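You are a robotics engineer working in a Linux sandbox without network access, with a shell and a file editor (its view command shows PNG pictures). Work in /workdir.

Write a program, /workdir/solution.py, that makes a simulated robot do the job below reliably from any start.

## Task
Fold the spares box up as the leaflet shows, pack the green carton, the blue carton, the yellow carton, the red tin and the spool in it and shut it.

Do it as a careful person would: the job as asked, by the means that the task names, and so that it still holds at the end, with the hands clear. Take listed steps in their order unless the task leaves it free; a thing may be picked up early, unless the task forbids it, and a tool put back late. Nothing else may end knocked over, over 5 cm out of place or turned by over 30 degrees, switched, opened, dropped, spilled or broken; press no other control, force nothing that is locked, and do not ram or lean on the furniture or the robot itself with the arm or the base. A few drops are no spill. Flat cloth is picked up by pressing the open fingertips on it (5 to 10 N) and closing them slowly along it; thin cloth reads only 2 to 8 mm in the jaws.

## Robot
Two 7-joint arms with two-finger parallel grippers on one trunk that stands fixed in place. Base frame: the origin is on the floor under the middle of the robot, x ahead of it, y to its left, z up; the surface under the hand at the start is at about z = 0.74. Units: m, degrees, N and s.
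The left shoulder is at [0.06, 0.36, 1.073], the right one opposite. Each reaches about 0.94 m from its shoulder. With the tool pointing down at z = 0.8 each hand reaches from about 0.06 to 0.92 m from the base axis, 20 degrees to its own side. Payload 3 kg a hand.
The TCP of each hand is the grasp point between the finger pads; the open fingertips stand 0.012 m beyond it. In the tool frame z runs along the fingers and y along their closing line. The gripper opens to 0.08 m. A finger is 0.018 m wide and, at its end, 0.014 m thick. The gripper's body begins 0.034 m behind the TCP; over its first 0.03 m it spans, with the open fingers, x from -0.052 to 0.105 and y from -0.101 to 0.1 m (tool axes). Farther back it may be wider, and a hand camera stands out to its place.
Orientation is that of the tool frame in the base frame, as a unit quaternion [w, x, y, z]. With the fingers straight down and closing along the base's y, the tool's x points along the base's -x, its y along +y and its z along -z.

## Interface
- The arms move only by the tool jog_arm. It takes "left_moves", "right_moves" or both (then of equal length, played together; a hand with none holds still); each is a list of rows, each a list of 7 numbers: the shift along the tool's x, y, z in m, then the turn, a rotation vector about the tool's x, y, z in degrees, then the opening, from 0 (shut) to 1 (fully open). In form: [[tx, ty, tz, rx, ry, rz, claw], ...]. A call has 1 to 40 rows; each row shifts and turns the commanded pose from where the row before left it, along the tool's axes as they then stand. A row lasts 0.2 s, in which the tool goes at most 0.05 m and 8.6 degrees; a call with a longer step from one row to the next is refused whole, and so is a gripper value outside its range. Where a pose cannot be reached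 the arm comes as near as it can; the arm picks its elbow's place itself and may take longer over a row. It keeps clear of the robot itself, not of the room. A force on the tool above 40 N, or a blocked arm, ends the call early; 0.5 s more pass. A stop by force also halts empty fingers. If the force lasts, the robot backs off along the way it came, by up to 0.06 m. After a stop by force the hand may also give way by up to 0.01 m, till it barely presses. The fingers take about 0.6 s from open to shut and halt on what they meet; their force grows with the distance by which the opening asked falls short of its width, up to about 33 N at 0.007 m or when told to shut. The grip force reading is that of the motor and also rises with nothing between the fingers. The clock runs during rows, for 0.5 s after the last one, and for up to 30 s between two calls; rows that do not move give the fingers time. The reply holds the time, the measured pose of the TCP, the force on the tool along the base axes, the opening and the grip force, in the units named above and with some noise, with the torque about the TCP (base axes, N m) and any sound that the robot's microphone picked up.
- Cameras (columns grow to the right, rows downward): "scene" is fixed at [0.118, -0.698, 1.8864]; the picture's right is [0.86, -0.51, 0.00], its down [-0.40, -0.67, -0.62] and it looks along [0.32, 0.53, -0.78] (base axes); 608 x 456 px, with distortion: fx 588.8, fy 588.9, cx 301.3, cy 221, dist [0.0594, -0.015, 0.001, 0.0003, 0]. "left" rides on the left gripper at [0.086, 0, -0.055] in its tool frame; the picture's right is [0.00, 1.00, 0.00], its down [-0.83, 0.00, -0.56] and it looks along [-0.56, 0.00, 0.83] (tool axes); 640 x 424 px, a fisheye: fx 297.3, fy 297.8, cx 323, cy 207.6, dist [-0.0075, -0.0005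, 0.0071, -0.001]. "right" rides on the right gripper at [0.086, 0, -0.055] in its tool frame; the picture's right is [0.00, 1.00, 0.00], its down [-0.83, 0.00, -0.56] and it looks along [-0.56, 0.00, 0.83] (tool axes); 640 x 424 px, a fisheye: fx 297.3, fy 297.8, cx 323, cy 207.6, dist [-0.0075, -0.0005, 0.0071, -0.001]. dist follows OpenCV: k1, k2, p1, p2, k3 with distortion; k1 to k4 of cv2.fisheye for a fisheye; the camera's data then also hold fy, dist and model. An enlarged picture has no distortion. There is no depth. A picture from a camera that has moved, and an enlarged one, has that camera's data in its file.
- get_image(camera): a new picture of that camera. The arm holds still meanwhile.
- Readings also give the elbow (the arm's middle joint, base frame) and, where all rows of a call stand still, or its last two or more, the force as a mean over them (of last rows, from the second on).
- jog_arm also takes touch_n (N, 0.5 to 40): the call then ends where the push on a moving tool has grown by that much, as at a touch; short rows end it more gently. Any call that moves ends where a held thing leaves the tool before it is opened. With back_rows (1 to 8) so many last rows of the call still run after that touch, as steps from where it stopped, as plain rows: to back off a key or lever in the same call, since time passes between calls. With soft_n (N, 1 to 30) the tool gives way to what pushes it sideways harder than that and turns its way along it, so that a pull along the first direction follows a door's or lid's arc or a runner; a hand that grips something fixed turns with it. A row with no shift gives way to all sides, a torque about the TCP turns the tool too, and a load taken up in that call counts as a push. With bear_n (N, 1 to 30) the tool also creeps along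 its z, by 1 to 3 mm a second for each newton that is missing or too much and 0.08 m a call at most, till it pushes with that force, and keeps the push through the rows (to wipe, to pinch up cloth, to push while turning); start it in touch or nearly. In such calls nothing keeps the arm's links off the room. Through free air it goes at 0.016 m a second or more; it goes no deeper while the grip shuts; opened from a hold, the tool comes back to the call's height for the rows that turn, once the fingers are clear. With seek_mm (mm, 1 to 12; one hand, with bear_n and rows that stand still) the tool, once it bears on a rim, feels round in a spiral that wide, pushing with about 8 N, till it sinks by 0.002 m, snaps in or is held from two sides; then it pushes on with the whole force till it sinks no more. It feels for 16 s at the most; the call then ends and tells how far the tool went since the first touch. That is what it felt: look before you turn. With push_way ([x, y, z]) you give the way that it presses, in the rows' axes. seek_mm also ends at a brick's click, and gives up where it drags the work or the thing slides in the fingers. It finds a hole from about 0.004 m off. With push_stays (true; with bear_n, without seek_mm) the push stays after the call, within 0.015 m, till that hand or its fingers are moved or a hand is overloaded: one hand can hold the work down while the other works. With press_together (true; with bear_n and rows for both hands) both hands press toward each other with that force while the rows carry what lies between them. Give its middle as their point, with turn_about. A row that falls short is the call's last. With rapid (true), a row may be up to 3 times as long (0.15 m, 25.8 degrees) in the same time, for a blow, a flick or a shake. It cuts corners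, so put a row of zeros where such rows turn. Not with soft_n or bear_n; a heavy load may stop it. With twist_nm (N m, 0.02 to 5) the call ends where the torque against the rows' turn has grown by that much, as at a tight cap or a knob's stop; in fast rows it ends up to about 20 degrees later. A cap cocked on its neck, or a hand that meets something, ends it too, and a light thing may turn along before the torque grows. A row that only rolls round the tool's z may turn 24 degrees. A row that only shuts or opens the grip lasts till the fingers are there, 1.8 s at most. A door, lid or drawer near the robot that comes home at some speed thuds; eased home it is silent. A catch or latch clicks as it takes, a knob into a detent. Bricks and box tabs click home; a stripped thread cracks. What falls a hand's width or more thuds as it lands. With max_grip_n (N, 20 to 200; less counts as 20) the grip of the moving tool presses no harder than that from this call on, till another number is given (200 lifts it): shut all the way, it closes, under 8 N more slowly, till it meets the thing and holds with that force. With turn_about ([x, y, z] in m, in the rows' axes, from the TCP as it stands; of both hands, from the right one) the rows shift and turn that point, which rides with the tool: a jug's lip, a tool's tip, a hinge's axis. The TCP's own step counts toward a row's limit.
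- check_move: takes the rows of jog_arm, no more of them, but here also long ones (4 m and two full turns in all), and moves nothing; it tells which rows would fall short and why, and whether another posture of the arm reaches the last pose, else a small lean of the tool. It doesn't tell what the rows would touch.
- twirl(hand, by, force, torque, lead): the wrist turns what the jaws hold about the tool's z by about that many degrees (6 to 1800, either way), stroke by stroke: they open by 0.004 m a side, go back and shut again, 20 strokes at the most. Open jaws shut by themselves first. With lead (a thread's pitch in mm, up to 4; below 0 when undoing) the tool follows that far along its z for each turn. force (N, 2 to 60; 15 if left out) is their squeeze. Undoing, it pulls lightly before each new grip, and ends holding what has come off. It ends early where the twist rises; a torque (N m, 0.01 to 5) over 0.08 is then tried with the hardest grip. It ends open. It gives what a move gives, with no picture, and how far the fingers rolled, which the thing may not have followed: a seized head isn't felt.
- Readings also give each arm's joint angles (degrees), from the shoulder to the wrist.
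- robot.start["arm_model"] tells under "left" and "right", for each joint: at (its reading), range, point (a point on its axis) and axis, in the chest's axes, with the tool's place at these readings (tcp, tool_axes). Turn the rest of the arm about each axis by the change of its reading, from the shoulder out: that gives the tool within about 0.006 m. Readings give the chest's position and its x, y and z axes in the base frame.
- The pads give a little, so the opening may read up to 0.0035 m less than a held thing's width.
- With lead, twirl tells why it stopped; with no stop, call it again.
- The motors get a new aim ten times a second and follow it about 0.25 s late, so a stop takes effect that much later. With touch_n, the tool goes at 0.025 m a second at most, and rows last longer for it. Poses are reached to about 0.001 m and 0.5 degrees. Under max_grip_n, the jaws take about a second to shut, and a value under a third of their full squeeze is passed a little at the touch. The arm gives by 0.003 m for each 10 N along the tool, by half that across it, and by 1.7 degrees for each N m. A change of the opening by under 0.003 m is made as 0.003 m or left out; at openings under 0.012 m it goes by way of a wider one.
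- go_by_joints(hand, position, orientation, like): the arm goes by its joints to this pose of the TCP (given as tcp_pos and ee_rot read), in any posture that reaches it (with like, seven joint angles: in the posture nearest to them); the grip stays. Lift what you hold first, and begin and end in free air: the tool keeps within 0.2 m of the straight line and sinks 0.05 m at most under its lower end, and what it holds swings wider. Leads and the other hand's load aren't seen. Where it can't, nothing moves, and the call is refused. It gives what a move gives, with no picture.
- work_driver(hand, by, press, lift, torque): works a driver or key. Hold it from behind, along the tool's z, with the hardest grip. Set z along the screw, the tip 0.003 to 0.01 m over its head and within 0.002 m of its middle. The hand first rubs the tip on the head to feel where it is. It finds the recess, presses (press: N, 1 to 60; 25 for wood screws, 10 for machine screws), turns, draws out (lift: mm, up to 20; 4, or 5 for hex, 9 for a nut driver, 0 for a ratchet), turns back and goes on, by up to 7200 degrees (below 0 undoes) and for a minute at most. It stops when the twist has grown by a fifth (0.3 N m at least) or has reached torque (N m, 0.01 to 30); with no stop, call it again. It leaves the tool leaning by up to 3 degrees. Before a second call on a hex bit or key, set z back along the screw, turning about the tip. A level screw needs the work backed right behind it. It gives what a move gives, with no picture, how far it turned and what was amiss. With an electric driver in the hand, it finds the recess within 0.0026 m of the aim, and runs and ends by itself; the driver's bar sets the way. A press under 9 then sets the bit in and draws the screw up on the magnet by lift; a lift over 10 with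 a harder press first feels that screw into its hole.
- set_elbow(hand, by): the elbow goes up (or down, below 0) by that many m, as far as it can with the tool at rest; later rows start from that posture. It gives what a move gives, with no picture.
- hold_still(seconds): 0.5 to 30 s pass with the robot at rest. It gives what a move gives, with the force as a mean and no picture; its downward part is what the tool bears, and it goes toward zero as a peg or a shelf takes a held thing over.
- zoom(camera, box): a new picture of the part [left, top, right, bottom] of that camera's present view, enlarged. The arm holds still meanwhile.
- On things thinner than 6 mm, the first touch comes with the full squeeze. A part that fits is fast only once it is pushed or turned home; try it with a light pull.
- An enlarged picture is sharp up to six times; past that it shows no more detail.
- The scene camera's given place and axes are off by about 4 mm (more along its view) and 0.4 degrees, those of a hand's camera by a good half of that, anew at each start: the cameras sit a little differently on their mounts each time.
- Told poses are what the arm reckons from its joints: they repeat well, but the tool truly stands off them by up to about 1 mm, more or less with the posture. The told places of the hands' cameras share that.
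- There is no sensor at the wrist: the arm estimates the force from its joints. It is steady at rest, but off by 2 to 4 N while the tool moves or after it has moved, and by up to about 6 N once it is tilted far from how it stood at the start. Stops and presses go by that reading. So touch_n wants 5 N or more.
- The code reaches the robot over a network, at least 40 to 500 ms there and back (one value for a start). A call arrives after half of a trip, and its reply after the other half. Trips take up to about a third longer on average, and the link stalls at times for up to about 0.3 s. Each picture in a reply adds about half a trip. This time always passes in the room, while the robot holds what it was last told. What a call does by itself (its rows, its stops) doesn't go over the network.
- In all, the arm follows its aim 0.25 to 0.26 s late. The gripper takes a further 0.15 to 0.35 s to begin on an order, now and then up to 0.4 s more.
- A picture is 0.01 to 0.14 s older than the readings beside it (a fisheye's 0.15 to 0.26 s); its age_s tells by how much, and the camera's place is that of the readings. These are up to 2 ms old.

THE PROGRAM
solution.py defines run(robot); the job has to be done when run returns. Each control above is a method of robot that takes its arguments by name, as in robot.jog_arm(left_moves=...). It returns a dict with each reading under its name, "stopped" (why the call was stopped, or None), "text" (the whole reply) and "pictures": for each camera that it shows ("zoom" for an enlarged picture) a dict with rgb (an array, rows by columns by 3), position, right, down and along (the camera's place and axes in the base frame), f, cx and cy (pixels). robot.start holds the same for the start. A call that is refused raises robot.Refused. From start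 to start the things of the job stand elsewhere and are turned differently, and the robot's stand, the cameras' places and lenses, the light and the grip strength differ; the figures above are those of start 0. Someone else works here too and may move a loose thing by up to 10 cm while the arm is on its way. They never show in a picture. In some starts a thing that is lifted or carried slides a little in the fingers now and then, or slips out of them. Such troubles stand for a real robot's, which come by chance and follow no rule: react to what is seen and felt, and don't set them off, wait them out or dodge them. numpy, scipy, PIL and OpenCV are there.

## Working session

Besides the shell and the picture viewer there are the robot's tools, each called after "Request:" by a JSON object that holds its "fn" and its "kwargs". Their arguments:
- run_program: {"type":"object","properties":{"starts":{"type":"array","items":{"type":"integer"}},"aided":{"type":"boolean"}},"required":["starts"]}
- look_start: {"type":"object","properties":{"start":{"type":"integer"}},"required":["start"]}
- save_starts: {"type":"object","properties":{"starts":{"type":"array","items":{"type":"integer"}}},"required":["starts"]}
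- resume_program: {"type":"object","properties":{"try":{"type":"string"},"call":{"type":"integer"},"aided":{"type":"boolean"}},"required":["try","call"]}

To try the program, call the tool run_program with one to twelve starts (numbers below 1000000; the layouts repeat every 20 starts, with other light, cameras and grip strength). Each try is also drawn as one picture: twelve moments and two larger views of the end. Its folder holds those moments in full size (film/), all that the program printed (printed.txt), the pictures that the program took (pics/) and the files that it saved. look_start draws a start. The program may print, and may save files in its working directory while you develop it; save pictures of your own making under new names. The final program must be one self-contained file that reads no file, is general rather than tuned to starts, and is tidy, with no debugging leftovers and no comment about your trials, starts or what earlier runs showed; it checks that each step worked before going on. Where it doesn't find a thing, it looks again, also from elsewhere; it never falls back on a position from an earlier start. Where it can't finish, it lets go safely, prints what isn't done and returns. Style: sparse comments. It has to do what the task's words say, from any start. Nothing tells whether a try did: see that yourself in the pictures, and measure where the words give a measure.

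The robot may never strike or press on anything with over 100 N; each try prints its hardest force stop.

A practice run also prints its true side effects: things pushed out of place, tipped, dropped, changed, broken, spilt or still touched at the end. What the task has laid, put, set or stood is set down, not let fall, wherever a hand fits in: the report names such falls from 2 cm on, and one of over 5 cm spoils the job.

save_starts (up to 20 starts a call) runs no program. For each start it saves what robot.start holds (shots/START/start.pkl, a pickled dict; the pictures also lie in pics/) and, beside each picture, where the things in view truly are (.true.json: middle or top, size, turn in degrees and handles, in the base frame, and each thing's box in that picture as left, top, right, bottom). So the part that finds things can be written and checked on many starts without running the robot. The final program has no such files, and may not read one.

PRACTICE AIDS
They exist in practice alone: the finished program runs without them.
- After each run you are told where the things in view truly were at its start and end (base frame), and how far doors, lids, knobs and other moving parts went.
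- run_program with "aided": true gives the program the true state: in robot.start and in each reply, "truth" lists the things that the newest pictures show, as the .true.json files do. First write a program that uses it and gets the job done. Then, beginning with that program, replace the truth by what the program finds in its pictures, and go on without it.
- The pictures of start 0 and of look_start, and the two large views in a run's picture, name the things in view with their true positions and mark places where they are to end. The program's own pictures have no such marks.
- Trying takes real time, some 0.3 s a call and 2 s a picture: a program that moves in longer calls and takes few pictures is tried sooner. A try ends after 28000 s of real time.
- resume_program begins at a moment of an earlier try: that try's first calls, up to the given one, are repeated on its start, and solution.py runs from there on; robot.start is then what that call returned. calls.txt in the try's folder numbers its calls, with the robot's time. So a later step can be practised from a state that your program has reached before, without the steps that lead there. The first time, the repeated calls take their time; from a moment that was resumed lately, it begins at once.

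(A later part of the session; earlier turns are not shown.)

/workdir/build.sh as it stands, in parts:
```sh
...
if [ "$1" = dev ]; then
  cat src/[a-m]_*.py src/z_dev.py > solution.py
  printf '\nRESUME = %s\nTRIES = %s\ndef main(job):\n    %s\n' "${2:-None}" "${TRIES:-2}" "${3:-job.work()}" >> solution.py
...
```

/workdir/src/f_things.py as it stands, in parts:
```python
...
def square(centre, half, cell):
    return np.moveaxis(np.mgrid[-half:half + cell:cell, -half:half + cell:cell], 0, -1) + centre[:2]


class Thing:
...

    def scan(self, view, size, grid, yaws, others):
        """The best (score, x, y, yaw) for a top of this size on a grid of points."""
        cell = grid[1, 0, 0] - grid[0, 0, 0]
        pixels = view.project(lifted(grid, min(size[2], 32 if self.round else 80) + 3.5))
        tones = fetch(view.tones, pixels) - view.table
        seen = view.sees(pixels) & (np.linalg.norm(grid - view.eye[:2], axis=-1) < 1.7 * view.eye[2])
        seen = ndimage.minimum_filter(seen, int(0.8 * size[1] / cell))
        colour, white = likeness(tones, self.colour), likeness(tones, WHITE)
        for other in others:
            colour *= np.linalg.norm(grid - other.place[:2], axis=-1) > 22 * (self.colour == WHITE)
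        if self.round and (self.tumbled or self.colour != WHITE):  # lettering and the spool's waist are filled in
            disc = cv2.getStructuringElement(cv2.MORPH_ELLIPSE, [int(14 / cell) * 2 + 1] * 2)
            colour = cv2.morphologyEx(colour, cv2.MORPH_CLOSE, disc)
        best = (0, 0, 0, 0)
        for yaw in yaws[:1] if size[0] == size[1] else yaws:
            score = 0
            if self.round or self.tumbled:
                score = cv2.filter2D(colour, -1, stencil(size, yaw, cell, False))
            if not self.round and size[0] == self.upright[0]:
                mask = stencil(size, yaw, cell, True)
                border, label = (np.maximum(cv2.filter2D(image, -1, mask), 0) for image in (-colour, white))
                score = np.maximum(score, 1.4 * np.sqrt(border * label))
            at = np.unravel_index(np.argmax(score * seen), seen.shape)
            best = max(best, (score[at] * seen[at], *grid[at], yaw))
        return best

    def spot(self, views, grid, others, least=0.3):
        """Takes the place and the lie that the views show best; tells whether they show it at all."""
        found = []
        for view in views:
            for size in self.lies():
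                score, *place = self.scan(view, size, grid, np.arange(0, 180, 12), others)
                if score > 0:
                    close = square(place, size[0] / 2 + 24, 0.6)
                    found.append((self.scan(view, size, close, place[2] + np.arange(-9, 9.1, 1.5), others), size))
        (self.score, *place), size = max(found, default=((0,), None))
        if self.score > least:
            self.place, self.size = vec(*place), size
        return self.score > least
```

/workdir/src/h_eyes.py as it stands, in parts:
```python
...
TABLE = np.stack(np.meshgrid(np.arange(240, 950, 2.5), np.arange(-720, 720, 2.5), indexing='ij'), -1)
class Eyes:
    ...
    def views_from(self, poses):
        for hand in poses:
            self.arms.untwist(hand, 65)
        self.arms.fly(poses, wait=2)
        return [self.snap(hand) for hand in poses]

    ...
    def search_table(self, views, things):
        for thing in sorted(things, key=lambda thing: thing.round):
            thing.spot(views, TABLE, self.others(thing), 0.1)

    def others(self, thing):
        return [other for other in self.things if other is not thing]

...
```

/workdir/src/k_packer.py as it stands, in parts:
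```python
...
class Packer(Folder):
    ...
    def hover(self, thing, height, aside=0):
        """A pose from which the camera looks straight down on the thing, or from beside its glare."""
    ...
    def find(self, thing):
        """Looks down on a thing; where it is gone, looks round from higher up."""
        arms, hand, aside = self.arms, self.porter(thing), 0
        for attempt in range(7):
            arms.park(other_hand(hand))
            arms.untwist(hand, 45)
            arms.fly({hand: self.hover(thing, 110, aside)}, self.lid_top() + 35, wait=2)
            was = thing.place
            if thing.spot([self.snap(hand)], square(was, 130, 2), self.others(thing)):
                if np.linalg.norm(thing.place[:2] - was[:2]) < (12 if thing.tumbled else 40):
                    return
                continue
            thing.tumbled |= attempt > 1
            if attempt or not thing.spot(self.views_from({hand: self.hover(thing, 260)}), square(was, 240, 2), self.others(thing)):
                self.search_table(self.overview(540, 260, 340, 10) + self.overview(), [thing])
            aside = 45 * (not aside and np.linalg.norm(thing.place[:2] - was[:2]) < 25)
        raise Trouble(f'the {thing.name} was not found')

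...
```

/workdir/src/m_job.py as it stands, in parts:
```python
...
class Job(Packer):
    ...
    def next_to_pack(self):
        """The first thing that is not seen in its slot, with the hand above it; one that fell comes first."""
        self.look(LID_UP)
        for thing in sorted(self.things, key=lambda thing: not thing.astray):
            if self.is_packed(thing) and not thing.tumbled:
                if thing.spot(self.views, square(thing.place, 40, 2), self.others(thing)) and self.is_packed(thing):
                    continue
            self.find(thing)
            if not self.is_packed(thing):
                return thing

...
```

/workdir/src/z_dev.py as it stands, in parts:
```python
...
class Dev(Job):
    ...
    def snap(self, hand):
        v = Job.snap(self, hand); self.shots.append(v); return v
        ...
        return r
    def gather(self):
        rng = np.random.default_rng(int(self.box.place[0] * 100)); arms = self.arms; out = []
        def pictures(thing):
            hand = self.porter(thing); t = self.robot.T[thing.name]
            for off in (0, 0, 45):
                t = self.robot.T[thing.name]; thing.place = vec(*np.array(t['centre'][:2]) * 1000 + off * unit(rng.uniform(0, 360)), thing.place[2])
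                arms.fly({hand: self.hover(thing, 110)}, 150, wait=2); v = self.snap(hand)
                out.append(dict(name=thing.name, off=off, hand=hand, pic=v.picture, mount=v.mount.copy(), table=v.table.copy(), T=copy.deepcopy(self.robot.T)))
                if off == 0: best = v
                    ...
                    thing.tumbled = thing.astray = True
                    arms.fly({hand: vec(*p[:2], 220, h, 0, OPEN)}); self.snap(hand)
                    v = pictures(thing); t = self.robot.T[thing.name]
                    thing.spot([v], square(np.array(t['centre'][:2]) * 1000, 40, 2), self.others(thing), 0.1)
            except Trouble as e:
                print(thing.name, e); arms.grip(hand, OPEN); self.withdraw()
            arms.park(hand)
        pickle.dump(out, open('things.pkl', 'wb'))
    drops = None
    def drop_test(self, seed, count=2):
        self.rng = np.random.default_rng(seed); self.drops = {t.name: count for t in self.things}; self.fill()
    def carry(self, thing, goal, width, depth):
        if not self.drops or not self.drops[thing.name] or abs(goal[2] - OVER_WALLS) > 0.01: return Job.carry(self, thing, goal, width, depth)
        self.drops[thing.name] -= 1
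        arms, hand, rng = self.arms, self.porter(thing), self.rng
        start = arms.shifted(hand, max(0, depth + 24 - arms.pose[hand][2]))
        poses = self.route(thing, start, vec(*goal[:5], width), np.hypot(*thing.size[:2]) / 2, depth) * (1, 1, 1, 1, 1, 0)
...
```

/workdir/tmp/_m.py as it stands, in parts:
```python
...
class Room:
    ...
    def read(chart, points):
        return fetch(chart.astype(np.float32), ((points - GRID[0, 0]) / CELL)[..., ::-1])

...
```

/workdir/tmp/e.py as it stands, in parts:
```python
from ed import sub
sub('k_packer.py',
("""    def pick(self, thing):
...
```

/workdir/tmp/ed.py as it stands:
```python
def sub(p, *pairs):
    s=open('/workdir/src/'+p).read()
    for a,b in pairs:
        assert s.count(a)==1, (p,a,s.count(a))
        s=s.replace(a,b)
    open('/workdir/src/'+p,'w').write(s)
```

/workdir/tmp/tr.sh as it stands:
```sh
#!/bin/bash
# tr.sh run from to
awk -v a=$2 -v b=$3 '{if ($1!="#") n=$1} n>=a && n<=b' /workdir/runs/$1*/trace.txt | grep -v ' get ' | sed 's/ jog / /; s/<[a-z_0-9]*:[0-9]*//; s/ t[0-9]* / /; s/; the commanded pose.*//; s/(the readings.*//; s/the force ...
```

Request:
{"fn": "resume_program", "kwargs": {"try": "086_start49", "call": 462, "aided": true}}

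```text
start 49: the program ran to its end; ended at 2051 s after 506 calls; force stops 0; side effects: sp wire was dropped, not set down; sp sleeves was dropped, not set down; blue carton was let fall 7 cm into its place; picture: runs/090_start49/film.png
truly, at the start (base frame, m): spares box middle [0.661, 0.051, 0.741], turned 179.0 degrees; green carton middle [0.774, 0.349, 0.757], turned -175.0 degrees; spares box inside top [0.661, 0.049, 0.743], turned 179.0 degrees; blue carton middle [0.767, 0.429, 0.757], turned -175.0 degrees; yellow carton middle [0.761, 0.504, 0.756], turned -175.0 degrees; red tin middle [0.688, -0.319, 0.755], turned -89.0 degrees; spool middle [0.588, -0.321, 0.756], turned -89.0 degrees; spares box right lid wing middle [0.555, -0.127, 0.741], turned to 0.0 degrees (shut 90.0, open 0.0); spares box lid flap middle [0.657, -0.207, 0.741], turned to 0.0 degrees (shut 90.0, open 0.0); spares box lid middle [0.658, -0.126, 0.741], turned to -0.0 degrees (shut 90.0, open 0.0); black spares tray middle [0.638, -0.32, 0.747], turned -89.0 degrees; spares box right back ear middle [0.547, -0.038, 0.741], turned to 0.0 degrees (shut 90.0, open 0.0); spares box back wall middle [0.66, -0.04, 0.741], turned to -0.0 degrees (shut 90.0, open 0.0); spares box right front ear middle [0.55, 0.145, 0.741], turned to -0.0 degrees (shut 90.0, open 0.0); spares box left lid wing middle [0.761, -0.13, 0.741], turned to 0.0 degrees (shut 90.0, open 0.0); spares box inner wall middle [0.663, 0.191, 0.741], turned to -0.0 degrees (shut 90.0, open 0.0)
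truly, at the end (base frame, m): spares box middle [0.606, 0.034, 0.741], turned 152.0 degrees; green carton middle [0.779, 0.35, 0.757], turned -175.0 degrees; spares box inside top [0.605, 0.032, 0.743], turned 152.0 degrees; blue carton middle [0.553, 0.019, 0.756], turned -28.0 degrees; yellow carton middle [0.622, -0.02, 0.755], turned 151.0 degrees; red tin middle [0.584, 0.078, 0.754], turned -161.0 degrees; spool middle [0.852, -0.159, 0.761], turned -176.0 degrees; spares box left side middle [0.687, -0.009, 0.763], turned to 88.9 degrees (shut 90.0, open 0.0); spares box leaflet middle [0.946, -0.019, 0.873], turned -81.0 degrees; spares box left back ear middle [0.634, -0.058, 0.763], turned to 83.0 degrees (shut 90.0, open 0.0); spares box wall top middle [0.636, 0.092, 0.785], turned to 87.7 degrees (shut 90.0, open 0.0); spares box inner wall middle [0.635, 0.089, 0.764], turned to 91.3 degrees (shut 90.0, open 0.0); spares box front wall middle [0.638, 0.095, 0.763], turned to 89.3 degrees (shut 90.0, open 0.0); spares box left lid wing middle [0.618, -0.133, 0.823], turned to 86.8 degrees (shut 90.0, open 0.0); spares box back wall middle [0.565, -0.044, 0.753], turned to 32.5 degrees (shut 90.0, open 0.0); spares box lid middle [0.535, -0.1, 0.809], turned to 11.6 degrees (shut 90.0, open 0.0)
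truly, parts that move: spares box right lid wing turns from 90 (shut) to 0 (open) degrees: 0 at the start, 0 to 85.9 on the way, 85.9 at the end; spares box lid flap turns from 90 (shut) to 0 (open) degrees: 0 at the start, 0 to 52.1 on the way, 52 at the end; spares box lid turns from 90 (shut) to 0 (open) degrees: -0 at the start, -0 to 12.1 on the way, 11.6 at the end; spares box right back ear turns from 90 (shut) to 0 (open) degrees: 0 at the start, 0 to 86.3 on the way, 86.1 at the end; spares box back wall turns from 90 (shut) to 0 (open) degrees: -0 at the start, -0 to 33.9 on the way, 32.5 at the end; spares box right front ear turns from 90 (shut) to 0 (open) degrees: -0 at the start, -0 to 89.5 on the way, 89.5 at the end; spares box left lid wing turns from 90 (shut) to 0 (open) degrees: 0 at the start, 0 to 86.8 on the way, 86.8 at the end; spares box inner wall turns from 90 (shut) to 0 (open) degrees: -0 at the start, -0 to 91.7 on the way, 91.3 at the end
468 find blue carton 1 score 0.82 (48, 36, 26) local [ 50. -25.   0.] err [-1.6 -0.6] -1 z16 tilt0
501 find blue carton 1 score 0.82 (48, 36, 26) local [ 43. -22.   0.] err [1.5 2. ] -0 z16 tilt0
pack: the blue carton was missed
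518 find blue carton 1 score 0.84 (48, 36, 26) local [ 44. -19.   0.] err [-0.5  0. ] -0 z16 tilt0
pack: stopped in row 10 (left hand): the held thing left the tool; the commanded pose is now the measured one
554 find blue carton 2 score 1.16 (48, 36, 26) local [  51. -323.    0.] err [1.4 2.2] -1 z25 tilt20
DROP blue carton [38. 37. 73.] -50
pack: dropped
594 find blue carton 2 score 0.87 (48, 36, 26) local [38. 13.  0.] err [-0.8  0. ] 1 z16 tilt0
DROP yellow carton [  55. -375.   61.] -20
pack: dropped
654 find yellow carton 2 score 0.59 (40, 32, 24) local [  65. -394.    0.] err [-1.4 -0.2] 0 z16 tilt0
DROP yellow carton [  33. -280.   61.] -50
pack: dropped
697 find yellow carton 2 score 1.01 (40, 32, 24) local [  33. -306.    0.] err [ 1.5 -0.1] 0 z23 tilt20
DROP red tin [-41. -28.  76.] -50
pack: dropped
762 find red tin 1 score 0.95 (44, 44, 22) local [-39. -17.   0.] err [-1.4  0.1] 83 z14 tilt0
DROP red tin [-21. -28.  76.] 0
pack: dropped
808 find red tin 1 score 0.91 (44, 44, 22) local [-20. -29.   0.] err [-1.8  1. ] -47 z14 tilt0
DROP spool [-160.   71.   64.] -20
pack: dropped
881 find spool 2 score 0.92 (42, 42, 24) local [-158.  114.    0.] err [-1.6 -1. ] 83 z12 tilt0
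DROP spool [-97. -29.  76.] -70
pack: dropped
908 find spool 3 score 0.44 (42, 24, 42) local [-229. -104.    0.] err [  2.9 177.6] -85 z21 tilt90
pack: a pose was out of reach
925 find spool 3 score 0.45 (42, 24, 42) local [-228. -104.    0.] err [  2.3 178. ] -85 z21 tilt90
pack: a pose was out of reach
954 find spool 7 score 0.51 (42, 24, 42) local [-219. -109.    0.] err [ -3.7 187.2] -66 z21 tilt90
pack: the spool was not found
967 find spool 2 score 0.44 (42, 24, 42) local [-230. -103.    0.] err [  3.5 176.8] -85 z21 tilt90
pack: a pose was out of reach
CRASH KeyError('too many misses') [('main', 1788), ('drop_test', 1734), ('fill', 1594), ('withdraw', 1761)]
```

```bash
cd /workdir && tmp/tr.sh 090_start49 484 500 200 | grep -E "draw|hold|press|confirm"; tmp/tr.sh 090_start49 890 912 200; ls runs/090_start49/pics | awk -F_ '$1>=900 && $1<=910'; ls runs/090_start49/pics | tail -30 | head -5
```

```text
484 press:224 r[-92.3,-11.0,57.2] e[-0.6,-1.0,1.8] F[4,5,13] g0 | box[-1,-1,0] tilt3
485 confirm:947 l[45.9,-24.4,153.0] e[-0.1,0.3,-0.4] F[-1,0,1] g0 | box[-2,-2,0] tilt1
   # confirm 0.44 [4.4 1.6 0. ]
487 draw_clear:1425 l[46.0,-24.5,68.5] e[0.0,0.2,0.1] F[0,-1,0] g0 | box[-2,-2,0] tilt1
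488 draw_clear:1426 l[46.5,-25.2,43.6] e[0.5,-0.4,6.2] F[1,1,0] g0 | box[-2,-2,0] STOP stopped in row 1 (left hand): changed by as much as was asked
489 draw_clear:1427 l[26.5,-4.5,43.4] e[0.0,0.7,0.3] F[1,-2,1] g0 | box[-2,-2,0]
890 carry:1746 r[-95.7,-27.1,122.2] e[0.2,0.0,-0.3] F[0,0,-1] g80 | box[-2,-1,-0]
891 carry:1746 r[-95.3,-26.9,122.8] e[0.6,0.2,0.3] F[2,0,0] g80 | box[-2,-1,-0]
892 stow:1490 r[-95.3,-27.1,122.5] e[0.7,0.0,0.0] F[2,0,0] g80 | box[-2,-1,-0]
893 release:232 l[349.0,-266.2,295.3] e[0.2,-0.4,0.5] F[0,0,-1] g80 | box[-2,-1,-0]
894 withdraw:1526 l[363.2,-293.2,355.2] e[0.1,-0.5,-0.1] F[-1,0,-2] g80 | box[-2,-1,-0]
895 release:232 r[-95.1,-26.7,147.6] e[0.8,0.4,0.1] F[2,-2,-1] g80 | box[-2,-1,-0]
896 withdraw:1526 r[-109.1,-0.4,206.8] e[0.0,-0.2,-0.8] F[1,0,-3] g80 | box[-2,-1,-0]
897 watch:887 l[-0.9,-55.7,251.2] e[-0.9,-0.7,-0.8] F[0,0,-1] g80 r[-0.0,194.6,251.8] e[-0.0,-0.4,-0.2] F[3,1,1] g80 | box[-2,-1,-0]
   # look 2 fit 0.50  err [-2.  -0.2  0.2] []
900 park:190 l[349.1,-266.9,270.0] e[0.4,-0.7,0.0] F[-1,2,0] g80 | box[-2,-1,-0]
901 find:1397 r[-48.2,-77.9,110.7] e[0.1,-0.1,0.7] F[2,1,-2] g80 | box[-2,-1,-0]
903 park:190 l[348.1,-266.6,270.0] e[-0.6,-0.4,0.0] F[-1,1,-2] g80 | box[-2,-1,-0]
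904 find:1397 r[-119.5,-115.6,110.5] e[0.4,-0.2,0.5] F[1,1,-2] g80 | box[-2,-1,-0]
906 park:190 l[348.6,-266.6,270.1] e[-0.1,-0.4,0.1] F[-1,1,-2] g80 | box[-2,-1,-0]
907 find:1397 r[-174.7,-57.3,110.3] e[0.2,0.6,0.3] F[3,0,-2] g80 | box[-2,-1,-0]
   # find spool 3 score 0.44 (42, 24, 42) local [-229. -104.    0.] err [  2.9 177.6] -85 z21 tilt90
909 pick:1437 r[-173.8,-57.8,83.2] e[55.2,46.0,3.2] F[2,0,-2] g68 | box[-2,-1,-0] // right hand out of reach,approached as far as the arm can: row 3 (row 3: the arm is stretched; short by 0.003 m and 
910 release:232 l[348.7,-266.2,294.8] e[0.0,0.6,-0.2] F[-2,-1,-2] g80 | box[-2,-1,-0]
911 withdraw:1526 l[362.9,-293.6,355.3] e[0.2,-0.9,0.5] F[1,0,-2] g80 | box[-2,-1,-0]
912 release:232 r[-174.0,-57.5,108.9] e[-0.2,0.2,0.7] F[2,1,-1] g68 | box[-2,-1,-0]
900_right.json
900_right.png
908_right.json
908_right.png
927_right.json
927_right.png
944_left.json
944_left.png
945_right.json
```

```bash
cd /workdir && ls runs/090_start49/pics/*.png | tail -32 | xargs -n1 basename | tr '\n' ' '; python3 - <<'EOF'
import cv2,glob,numpy as np
f=sorted(glob.glob('runs/090_start49/pics/*.png'))
a=[cv2.imread(x) for x in f if '908_' in x or '900_' in x]
last=cv2.imread(sorted(glob.glob('runs/090_start49/film/*'))[-1]); print(last.shape)
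a.append(cv2.resize(last,(int(last.shape[1]*424/last.shape[0]),424)))
cv2.imwrite('tmp/s.png',np.hstack(a))
EOF
```

```text
847_left.png 850_left.png 853_right.png 870_left.png 871_right.png 877_right.png 890_left.png 891_right.png 894_left.png 897_left.png 900_right.png 908_right.png 914_left.png 915_right.png 918_left.png 921_left.png 924_right.png 927_right.png 944_left.png 945_right.png 948_right.png 951_right.png 969_left.png 970_right.png 973_right.png 976_right.png 979_right.png 986_left.png 987_right.png 990_right.png 993_right.png 996_right.png (400, 640, 3)
```

View /workdir/tmp/s.png

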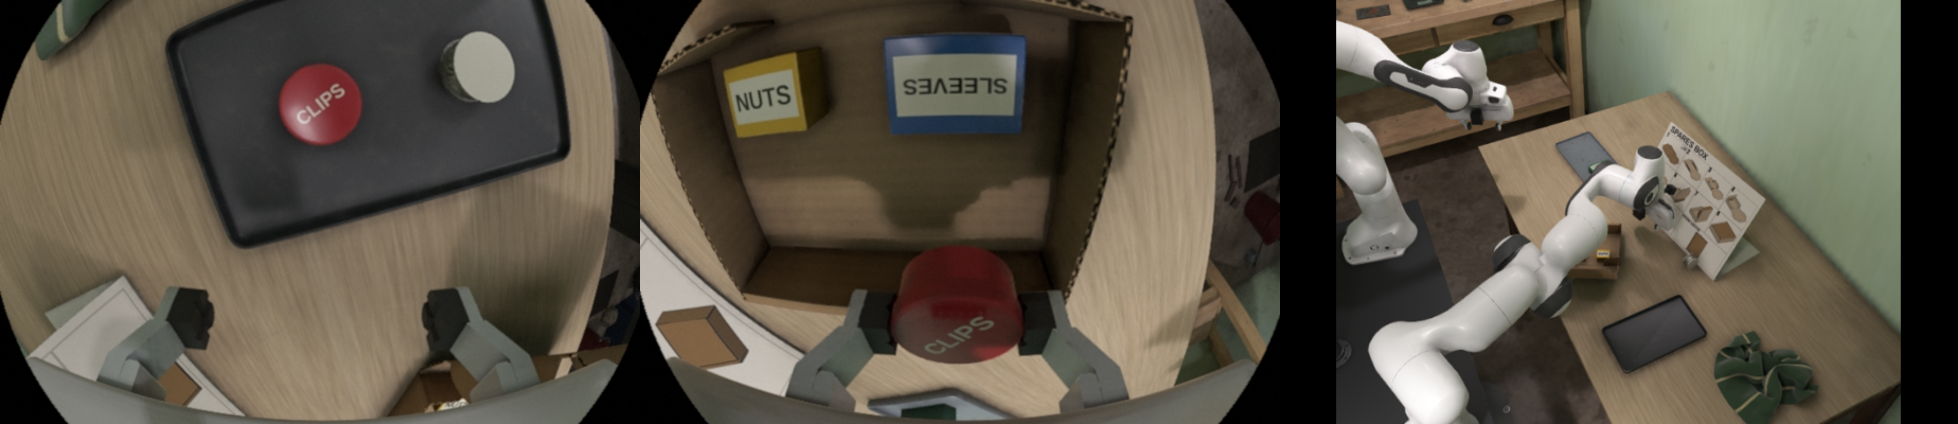

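```bash
cd /workdir && python3 - <<'EOF'
import sys; sys.path.insert(0,'tmp')
from ed import sub
sub('f_things.py',
("def scan(self, view, size, grid, yaws, others):","def scan(self, view, size, grid, yaws, others, room):"),
("""        colour, white = likeness""","""        if room:
            seen &= room.read(room.tall, grid) > 6
        colour, white = likeness"""),
("def spot(self, views, grid, others, least=0.3):","def spot(self, views, grid, others, room, least):"),
("np.arange(0, 180, 12), others)","np.arange(0, 180, 12), others, room)"),
("np.arange(-9, 9.1, 1.5), others), size))","np.arange(-9, 9.1, 1.5), others, room), size))"))
sub('h_eyes.py',
("""            thing.spot(views, TABLE, self.others(thing), 0.1)
""","""            thing.spot(views, TABLE, self.others(thing), self.room, 0.1)

    def spot_near(self, thing, views, radius):
        return thing.spot(views, square(thing.place, radius, 2), self.others(thing), self.room, 0.3)
"""))
sub('k_packer.py',
("thing.spot([self.snap(hand)], square(was, 130, 2), self.others(thing))","self.spot_near(thing, [self.snap(hand)], 130)"),
("thing.spot(self.views_from({hand: self.hover(thing, 260)}), square(was, 240, 2), self.others(thing))","self.spot_near(thing, self.views_from({hand: self.hover(thing, 260)}), 240)"))
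sub('m_job.py',("thing.spot(self.views, square(thing.place, 40, 2), self.others(thing))","self.spot_near(thing, self.views, 40)"))
s=open('src/z_dev.py').read()
a=s.index('    def gather(self):'); b=s.index('    drops = None')
open('src/z_dev.py','w').write(s[:a]+s[b:])
EOF
rm src/t_*.py; cp -r src old/src_ctx7; TRIES=4 ./build.sh dev
```

```text
(no output)
```

Request:
{"fn": "run_program", "kwargs": {"starts": [60,61,62,64], "aided": true}}

```text
start 60: the program ran to its end; ended at 196 s after 117 calls; force stops 0; side effects: none; picture: runs/091_start60/film.png
truly, at the start (base frame, m): spares box middle [0.517, 0.03, 0.741], turned 162.0 degrees; green carton middle [0.551, 0.456, 0.757], turned 53.0 degrees; spares box inside top [0.517, 0.028, 0.743], turned 162.0 degrees; blue carton middle [0.615, 0.408, 0.757], turned 53.0 degrees; yellow carton middle [0.675, 0.363, 0.756], turned 53.0 degrees; red tin middle [0.447, -0.359, 0.755], turned 88.0 degrees; spool middle [0.547, -0.362, 0.756], turned 88.0 degrees; spares box left back ear middle [0.597, -0.091, 0.741], turned to 0.0 degrees (shut 90.0, open 0.0); spares box left lid wing middle [0.56, -0.172, 0.741], turned to 0.0 degrees (shut 90.0, open 0.0); spares box left side middle [0.625, -0.005, 0.741], turned to 0.0 degrees (shut 90.0, open 0.0); spares box back wall middle [0.489, -0.056, 0.741], turned to -0.0 degrees (shut 90.0, open 0.0); spares box lid middle [0.462, -0.138, 0.741], turned to -0.0 degrees (shut 90.0, open 0.0); spares box lid flap middle [0.437, -0.215, 0.741], turned to 0.0 degrees (shut 90.0, open 0.0); grey spares tray middle [0.611, 0.411, 0.747], turned 53.0 degrees; spares box left front ear middle [0.654, 0.083, 0.741], turned to -0.0 degrees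 (shut 90.0, open 0.0); spares box right lid wing middle [0.364, -0.108, 0.741], turned to 0.0 degrees (shut 90.0, open 0.0)
truly, at the end (base frame, m): spares box middle [0.518, 0.029, 0.742], turned 162.0 degrees; green carton middle [0.551, 0.456, 0.757], turned 53.0 degrees; spares box inside top [0.517, 0.027, 0.743], turned 162.0 degrees; blue carton middle [0.615, 0.408, 0.757], turned 53.0 degrees; yellow carton middle [0.675, 0.363, 0.756], turned 53.0 degrees; red tin middle [0.447, -0.359, 0.755], turned 88.0 degrees; spool middle [0.547, -0.362, 0.756], turned 88.0 degrees; spares box right front ear middle [0.473, 0.116, 0.769], turned to 83.3 degrees (shut 90.0, open 0.0); spares box right side middle [0.426, 0.059, 0.763], turned to 76.4 degrees (shut 90.0, open 0.0); spares box front wall middle [0.546, 0.115, 0.742], turned to 0.2 degrees (shut 90.0, open 0.0); spares box wall top middle [0.554, 0.139, 0.742], turned to 0.1 degrees (shut 90.0, open 0.0); spares box inner wall middle [0.562, 0.162, 0.742], turned to -0.0 degrees (shut 90.0, open 0.0); spares box right back ear middle [0.394, -0.025, 0.761], turned to -11.3 degrees (shut 90.0, open 0.0); spares box left front ear middle [0.641, 0.086, 0.762], turned to -11.0 degrees (shut 90.0, open 0.0); spares box back wall middle [0.489, -0.057, 0.742], turned to -0.1 degrees (shut 90.0, open 0.0); spares box left side middle [0.607, 0.0, 0.763], turned to 83.2 degrees (shut 90.0, open 0.0)
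truly, parts that move: spares box left back ear turns from 90 (shut) to 0 (open) degrees: 0 at the start, -27.9 to 0.1 on the way, -11 at the end; spares box left lid wing turns from 90 (shut) to 0 (open) degrees: 0 at the start, 0 to 0.2 on the way, 0.2 at the end; spares box left side turns from 90 (shut) to 0 (open) degrees: 0 at the start, 0 to 146.6 on the way, 83.2 at the end; spares box back wall turns from 90 (shut) to 0 (open) degrees: -0 at the start, -0.1 to 0.1 on the way, -0.1 at the end; spares box lid turns from 90 (shut) to 0 (open) degrees: -0 at the start, -0 to 0.1 on the way, 0.1 at the end; spares box lid flap turns from 90 (shut) to 0 (open) degrees: 0 at the start, 0 to 0 on the way, 0 at the end; spares box left front ear turns from 90 (shut) to 0 (open) degrees: -0 at the start, -27.9 to -0 on the way, -11 at the end; spares box right lid wing turns from 90 (shut) to 0 (open) degrees: 0 at the start, 0 to 0.4 on the way, 0.4 at the end
turn in the near front ear: a pose was out of reach
  at call 88
turn in the near front ear: a pose was out of reach
  at call 94
turn in the near front ear: a pose was out of reach
  at call 100
turn in the near front ear: a pose was out of reach
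  at call 106
turn in the near front ear: a pose was out of reach
  at call 112
GAVE UP could not turn in the near front ear

start 61: the program ran to its end; ended at 1100 s after 540 calls; force stops 1, the hardest at 40 N; side effects: none; picture: runs/091_start61/film.png
truly, at the start (base frame, m): spares box middle [0.69, -0.07, 0.741], turned -178.0 degrees; green carton middle [0.586, 0.39, 0.757], turned 21.0 degrees; spares box inside top [0.69, -0.072, 0.743], turned -178.0 degrees; blue carton middle [0.615, 0.315, 0.757], turned 21.0 degrees; yellow carton middle [0.642, 0.245, 0.756], turned 21.0 degrees; red tin middle [0.635, -0.52, 0.755], turned -149.0 degrees; spool middle [0.583, -0.434, 0.756], turned -149.0 degrees; spares box right lid wing middle [0.594, -0.254, 0.741], turned to 0.0 degrees (shut 90.0, open 0.0); spares box lid middle [0.697, -0.247, 0.741], turned to -0.0 degrees (shut 90.0, open 0.0); spares box lid flap middle [0.7, -0.328, 0.741], turned to 0.0 degrees (shut 90.0, open 0.0); spares box right back ear middle [0.581, -0.165, 0.741], turned to 0.0 degrees (shut 90.0, open 0.0); spares box back wall middle [0.693, -0.161, 0.741], turned to -0.0 degrees (shut 90.0, open 0.0); spares box left lid wing middle [0.8, -0.245, 0.741], turned to 0.0 degrees (shut 90.0, open 0.0); spares box right side middle [0.577, -0.075, 0.741], turned to 0.0 degrees (shut 90.0, open 0.0); spares box left back ear middle [0.806, -0.156, 0.741], turned to 0.0 degrees (shut 90.0, open 0.0); black spares tray middle [0.609, -0.477, 0.747], turned -149.0 degrees
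truly, at the end (base frame, m): spares box inside top [0.685, -0.005, 0.743], turned 152.0 degrees; spares box wall top middle [0.716, 0.055, 0.784], turned to 91.5 degrees (shut 90.0, open 0.0); spares box lid middle [0.682, -0.01, 0.782], turned to 95.1 degrees (shut 90.0, open 0.0); spares box inner wall middle [0.714, 0.051, 0.763], turned to 87.6 degrees (shut 90.0, open 0.0); spares box front wall middle [0.718, 0.058, 0.763], turned to 89.3 degrees (shut 90.0, open 0.0); spares box lid flap middle [0.712, 0.047, 0.762], turned to 84.4 degrees (shut 90.0, open 0.0); spares box right lid wing middle [0.606, 0.032, 0.766], turned to 87.5 degrees (shut 90.0, open 0.0); spares box right side middle [0.604, 0.038, 0.763], turned to 89.5 degrees (shut 90.0, open 0.0); spares box left side middle [0.767, -0.046, 0.763], turned to 89.5 degrees (shut 90.0, open 0.0); spares box back wall middle [0.653, -0.066, 0.763], turned to 87.2 degrees (shut 90.0, open 0.0); spares box leaflet middle [0.982, -0.025, 0.873], turned -99.0 degrees; grey spares tray middle [0.613, 0.32, 0.747], turned 21.0 degrees; black spares tray middle [0.603, -0.479, 0.747], turned -146.0 degrees
truly, parts that move: spares box right lid wing turns from 90 (shut) to 0 (open) degrees: 0 at the start, 0 to 146 on the way, 87.5 at the end; spares box lid turns from 90 (shut) to 0 (open) degrees: -0 at the start, -0 to 95.1 on the way, 95.1 at the end; spares box lid flap turns from 90 (shut) to 0 (open) degrees: 0 at the start, 0 to 107.2 on the way, 84.4 at the end; spares box right back ear turns from 90 (shut) to 0 (open) degrees: 0 at the start, -24.2 to 158.7 on the way, 89.3 at the end; spares box back wall turns from 90 (shut) to 0 (open) degrees: -0 at the start, -0.4 to 90.6 on the way, 87.2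 at the end; spares box left lid wing turns from 90 (shut) to 0 (open) degrees: 0 at the start, 0 to 165 on the way, 87.7 at the end; spares box right side turns from 90 (shut) to 0 (open) degrees: 0 at the start, 0 to 144.8 on the way, 89.5 at the end; spares box left back ear turns from 90 (shut) to 0 (open) degrees: 0 at the start, -27.9 to 155.4 on the way, 89.3 at the end
raise the near side: a pose was out of reach
  at call 21
raise the far wing: a pose was out of reach
  at call 262
crease the near wing: a pose was out of reach
  at call 353
DONE 540

start 62: the program ran to its end; ended at 798 s after 430 calls; force stops 1, the hardest at 40 N; side effects: none; picture: runs/091_start62/film.png
truly, at the start (base frame, m): spares box middle [0.486, 0.154, 0.741], turned 174.0 degrees; green carton middle [0.359, 0.45, 0.757], turned 86.0 degrees; spares box inside top [0.486, 0.152, 0.743], turned 174.0 degrees; blue carton middle [0.439, 0.445, 0.757], turned 86.0 degrees; yellow carton middle [0.514, 0.44, 0.756], turned 86.0 degrees; red tin middle [0.413, -0.313, 0.755], turned 170.0 degrees; spool middle [0.431, -0.214, 0.756], turned 170.0 degrees; grey spares tray middle [0.434, 0.445, 0.747], turned 86.0 degrees; spares box left lid wing middle [0.57, -0.035, 0.741], turned to 0.0 degrees (shut 90.0, open 0.0); spares box left back ear middle [0.589, 0.053, 0.741], turned to 0.0 degrees (shut 90.0, open 0.0); spares box inner wall middle [0.5, 0.293, 0.741], turned to -0.0 degrees (shut 90.0, open 0.0); spares box lid middle [0.468, -0.022, 0.741], turned to -0.0 degrees (shut 90.0, open 0.0); spares box back wall middle [0.477, 0.064, 0.741], turned to -0.0 degrees (shut 90.0, open 0.0); spares box wall top middle [0.498, 0.269, 0.741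], turned to -0.0 degrees (shut 90.0, open 0.0); spares box left side middle [0.599, 0.142, 0.741], turned to 0.0 degrees (shut 90.0, open 0.0); spares box lid flap middle [0.46, -0.102, 0.741], turned to 0.0 degrees (shut 90.0, open 0.0)
truly, at the end (base frame, m): spares box middle [0.517, 0.175, 0.741], turned 150.0 degrees; green carton middle [0.359, 0.45, 0.757], turned 86.0 degrees; spares box inside top [0.516, 0.174, 0.743], turned 150.0 degrees; blue carton middle [0.439, 0.445, 0.757], turned 86.0 degrees; yellow carton middle [0.514, 0.44, 0.756], turned 86.0 degrees; red tin middle [0.413, -0.313, 0.755], turned 170.0 degrees; spool middle [0.431, -0.214, 0.756], turned 170.0 degrees; spares box lid flap middle [0.411, -0.012, 0.849], turned to 50.7 degrees (shut 90.0, open 0.0); spares box lid middle [0.437, 0.035, 0.796], turned to 8.9 degrees (shut 90.0, open 0.0); spares box right lid wing middle [0.365, 0.084, 0.811], turned to 88.9 degrees (shut 90.0, open 0.0); spares box left lid wing middle [0.517, -0.002, 0.811], turned to 88.7 degrees (shut 90.0, open 0.0); spares box back wall middle [0.473, 0.098, 0.751], turned to 25.5 degrees (shut 90.0, open 0.0); black spares tray middle [0.422, -0.263, 0.747], turned 170.0 degrees; spares box right back ear middle [0.424, 0.149, 0.763], turned to 83.2 degrees (shut 90.0, open 0.0); spares box left back ear middle [0.542, 0.082, 0.763], turned to 82.7 degrees (shut 90.0, open 0.0); spares box right side middle [0.437, 0.221, 0.763], turned to 89.1 degrees (shut 90.0, open 0.0)
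truly, parts that move: spares box left lid wing turns from 90 (shut) to 0 (open) degrees: 0 at the start, 0 to 165.9 on the way, 88.7 at the end; spares box left back ear turns from 90 (shut) to 0 (open) degrees: 0 at the start, -26.6 to 158.3 on the way, 82.7 at the end; spares box inner wall turns from 90 (shut) to 0 (open) degrees: -0 at the start, -0 to 108.5 on the way, 89.5 at the end; spares box lid turns from 90 (shut) to 0 (open) degrees: -0 at the start, -0 to 24.8 on the way, 8.9 at the end; spares box back wall turns from 90 (shut) to 0 (open) degrees: -0 at the start, -0.3 to 25.7 on the way, 25.5 at the end; spares box wall top turns from 90 (shut) to 0 (open) degrees: -0 at the start, -0.3 to 97.5 on the way, 89.6 at the end; spares box left side turns from 90 (shut) to 0 (open) degrees: 0 at the start, 0 to 145.7 on the way, 89 at the end; spares box lid flap turns from 90 (shut) to 0 (open) degrees: 0 at the start, 0 to 104.3 on the way, 50.7 at the end
turn in the near back ear: a pose was out of reach
  at call 146
crease the near wing: a pose was out of reach
  at call 345
raise the back wall: a pose was out of reach
  at call 404
raise the back wall: a pose was out of reach
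  at call 409
raise the back wall: a pose was out of reach
  at call 415
raise the back wall: a pose was out of reach
  at call 420
raise the back wall: a pose was out of reach
  at call 425
GAVE UP could not raise the back wall

start 64: the program ran to its end; ended at 353 s after 169 calls; force stops 0; side effects: none; picture: runs/091_start64/film.png
truly, at the start (base frame, m): spares box middle [0.5, 0.117, 0.741], turned 24.0 degrees; green carton middle [0.682, 0.458, 0.757], turned -101.0 degrees; spares box inside top [0.499, 0.118, 0.743], turned 24.0 degrees; blue carton middle [0.604, 0.473, 0.757], turned -101.0 degrees; yellow carton middle [0.53, 0.486, 0.756], turned -101.0 degrees; red tin middle [0.571, -0.208, 0.755], turned -57.0 degrees; spool middle [0.487, -0.263, 0.756], turned -57.0 degrees; spares box left front ear middle [0.434, -0.014, 0.741], turned to -0.0 degrees (shut 90.0, open 0.0); spares box wall top middle [0.547, 0.011, 0.741], turned to -0.0 degrees (shut 90.0, open 0.0); spares box front wall middle [0.537, 0.034, 0.741], turned to -0.0 degrees (shut 90.0, open 0.0); spares box inner wall middle [0.557, -0.011, 0.741], turned to -0.0 degrees (shut 90.0, open 0.0); spares box left side middle [0.396, 0.071, 0.741], turned to 0.0 degrees (shut 90.0, open 0.0); spares box right front ear middle [0.641, 0.078, 0.741], turned to -0.0 degrees (shut 90.0, open 0.0); spares box right lid wing middle [0.521, 0.322, 0.741], turned to 0.0 degrees (shut 90.0, open 0.0); grey spares tray middle [0.608, 0.472, 0.747], turned -101.0 degrees; spares box left back ear middle [0.36, 0.153, 0.741], turned to 0.0 degrees (shut 90.0, open 0.0)
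truly, at the end (base frame, m): spares box middle [0.48, 0.109, 0.742], turned 19.0 degrees; green carton middle [0.682, 0.458, 0.757], turned -101.0 degrees; spares box inside top [0.48, 0.111, 0.743], turned 19.0 degrees; blue carton middle [0.604, 0.473, 0.757], turned -101.0 degrees; yellow carton middle [0.53, 0.486, 0.756], turned -101.0 degrees; red tin middle [0.571, -0.208, 0.755], turned -57.0 degrees; spool middle [0.487, -0.263, 0.756], turned -57.0 degrees; spares box left back ear middle [0.389, 0.149, 0.768], turned to 85.7 degrees (shut 90.0, open 0.0); spares box left side middle [0.388, 0.077, 0.762], turned to 75.3 degrees (shut 90.0, open 0.0); spares box left front ear middle [0.436, 0.021, 0.769], turned to 83.4 degrees (shut 90.0, open 0.0); spares box back wall middle [0.45, 0.195, 0.742], turned to -0.0 degrees (shut 90.0, open 0.0); spares box left lid wing middle [0.324, 0.244, 0.742], turned to 0.3 degrees (shut 90.0, open 0.0); spares box front wall middle [0.51, 0.023, 0.742], turned to 0.0 degrees (shut 90.0, open 0.0); spares box lid middle [0.422, 0.276, 0.742], turned to 0.0 degrees (shut 90.0, open 0.0); spares box right front ear middle [0.566, 0.066, 0.765], turned to 83.2 degrees (shut 90.0, open 0.0); spares box right side middle [0.569, 0.14, 0.763], turned to 84.5 degrees (shut 90.0, open 0.0)
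truly, parts that move: spares box left front ear turns from 90 (shut) to 0 (open) degrees: -0 at the start, -24.4 to 157.4 on the way, 83.4 at the end; spares box wall top turns from 90 (shut) to 0 (open) degrees: -0 at the start, -0.3 to 0.2 on the way, -0.2 at the end; spares box front wall turns from 90 (shut) to 0 (open) degrees: -0 at the start, -0 to 0.1 on the way, 0 at the end; spares box inner wall turns from 90 (shut) to 0 (open) degrees: -0 at the start, -0 to 0.4 on the way, 0.2 at the end; spares box left side turns from 90 (shut) to 0 (open) degrees: 0 at the start, 0 to 144.9 on the way, 75.3 at the end; spares box right front ear turns from 90 (shut) to 0 (open) degrees: -0 at the start, -33.6 to 156.2 on the way, 83.2 at the end; spares box right lid wing turns from 90 (shut) to 0 (open) degrees: 0 at the start, 0 to 0.2 on the way, 0.2 at the end; spares box left back ear turns from 90 (shut) to 0 (open) degrees: 0 at the start, -24.4 to 160.6 on the way, 85.7 at the end
turn in the near back ear: a pose was out of reach
  at call 138
turn in the near back ear: a pose was out of reach
  at call 144
turn in the near back ear: a pose was out of reach
  at call 150
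turn in the near back ear: a pose was out of reach
  at call 158
turn in the near back ear: a pose was out of reach
  at call 164
GAVE UP could not turn in the near back ear
```

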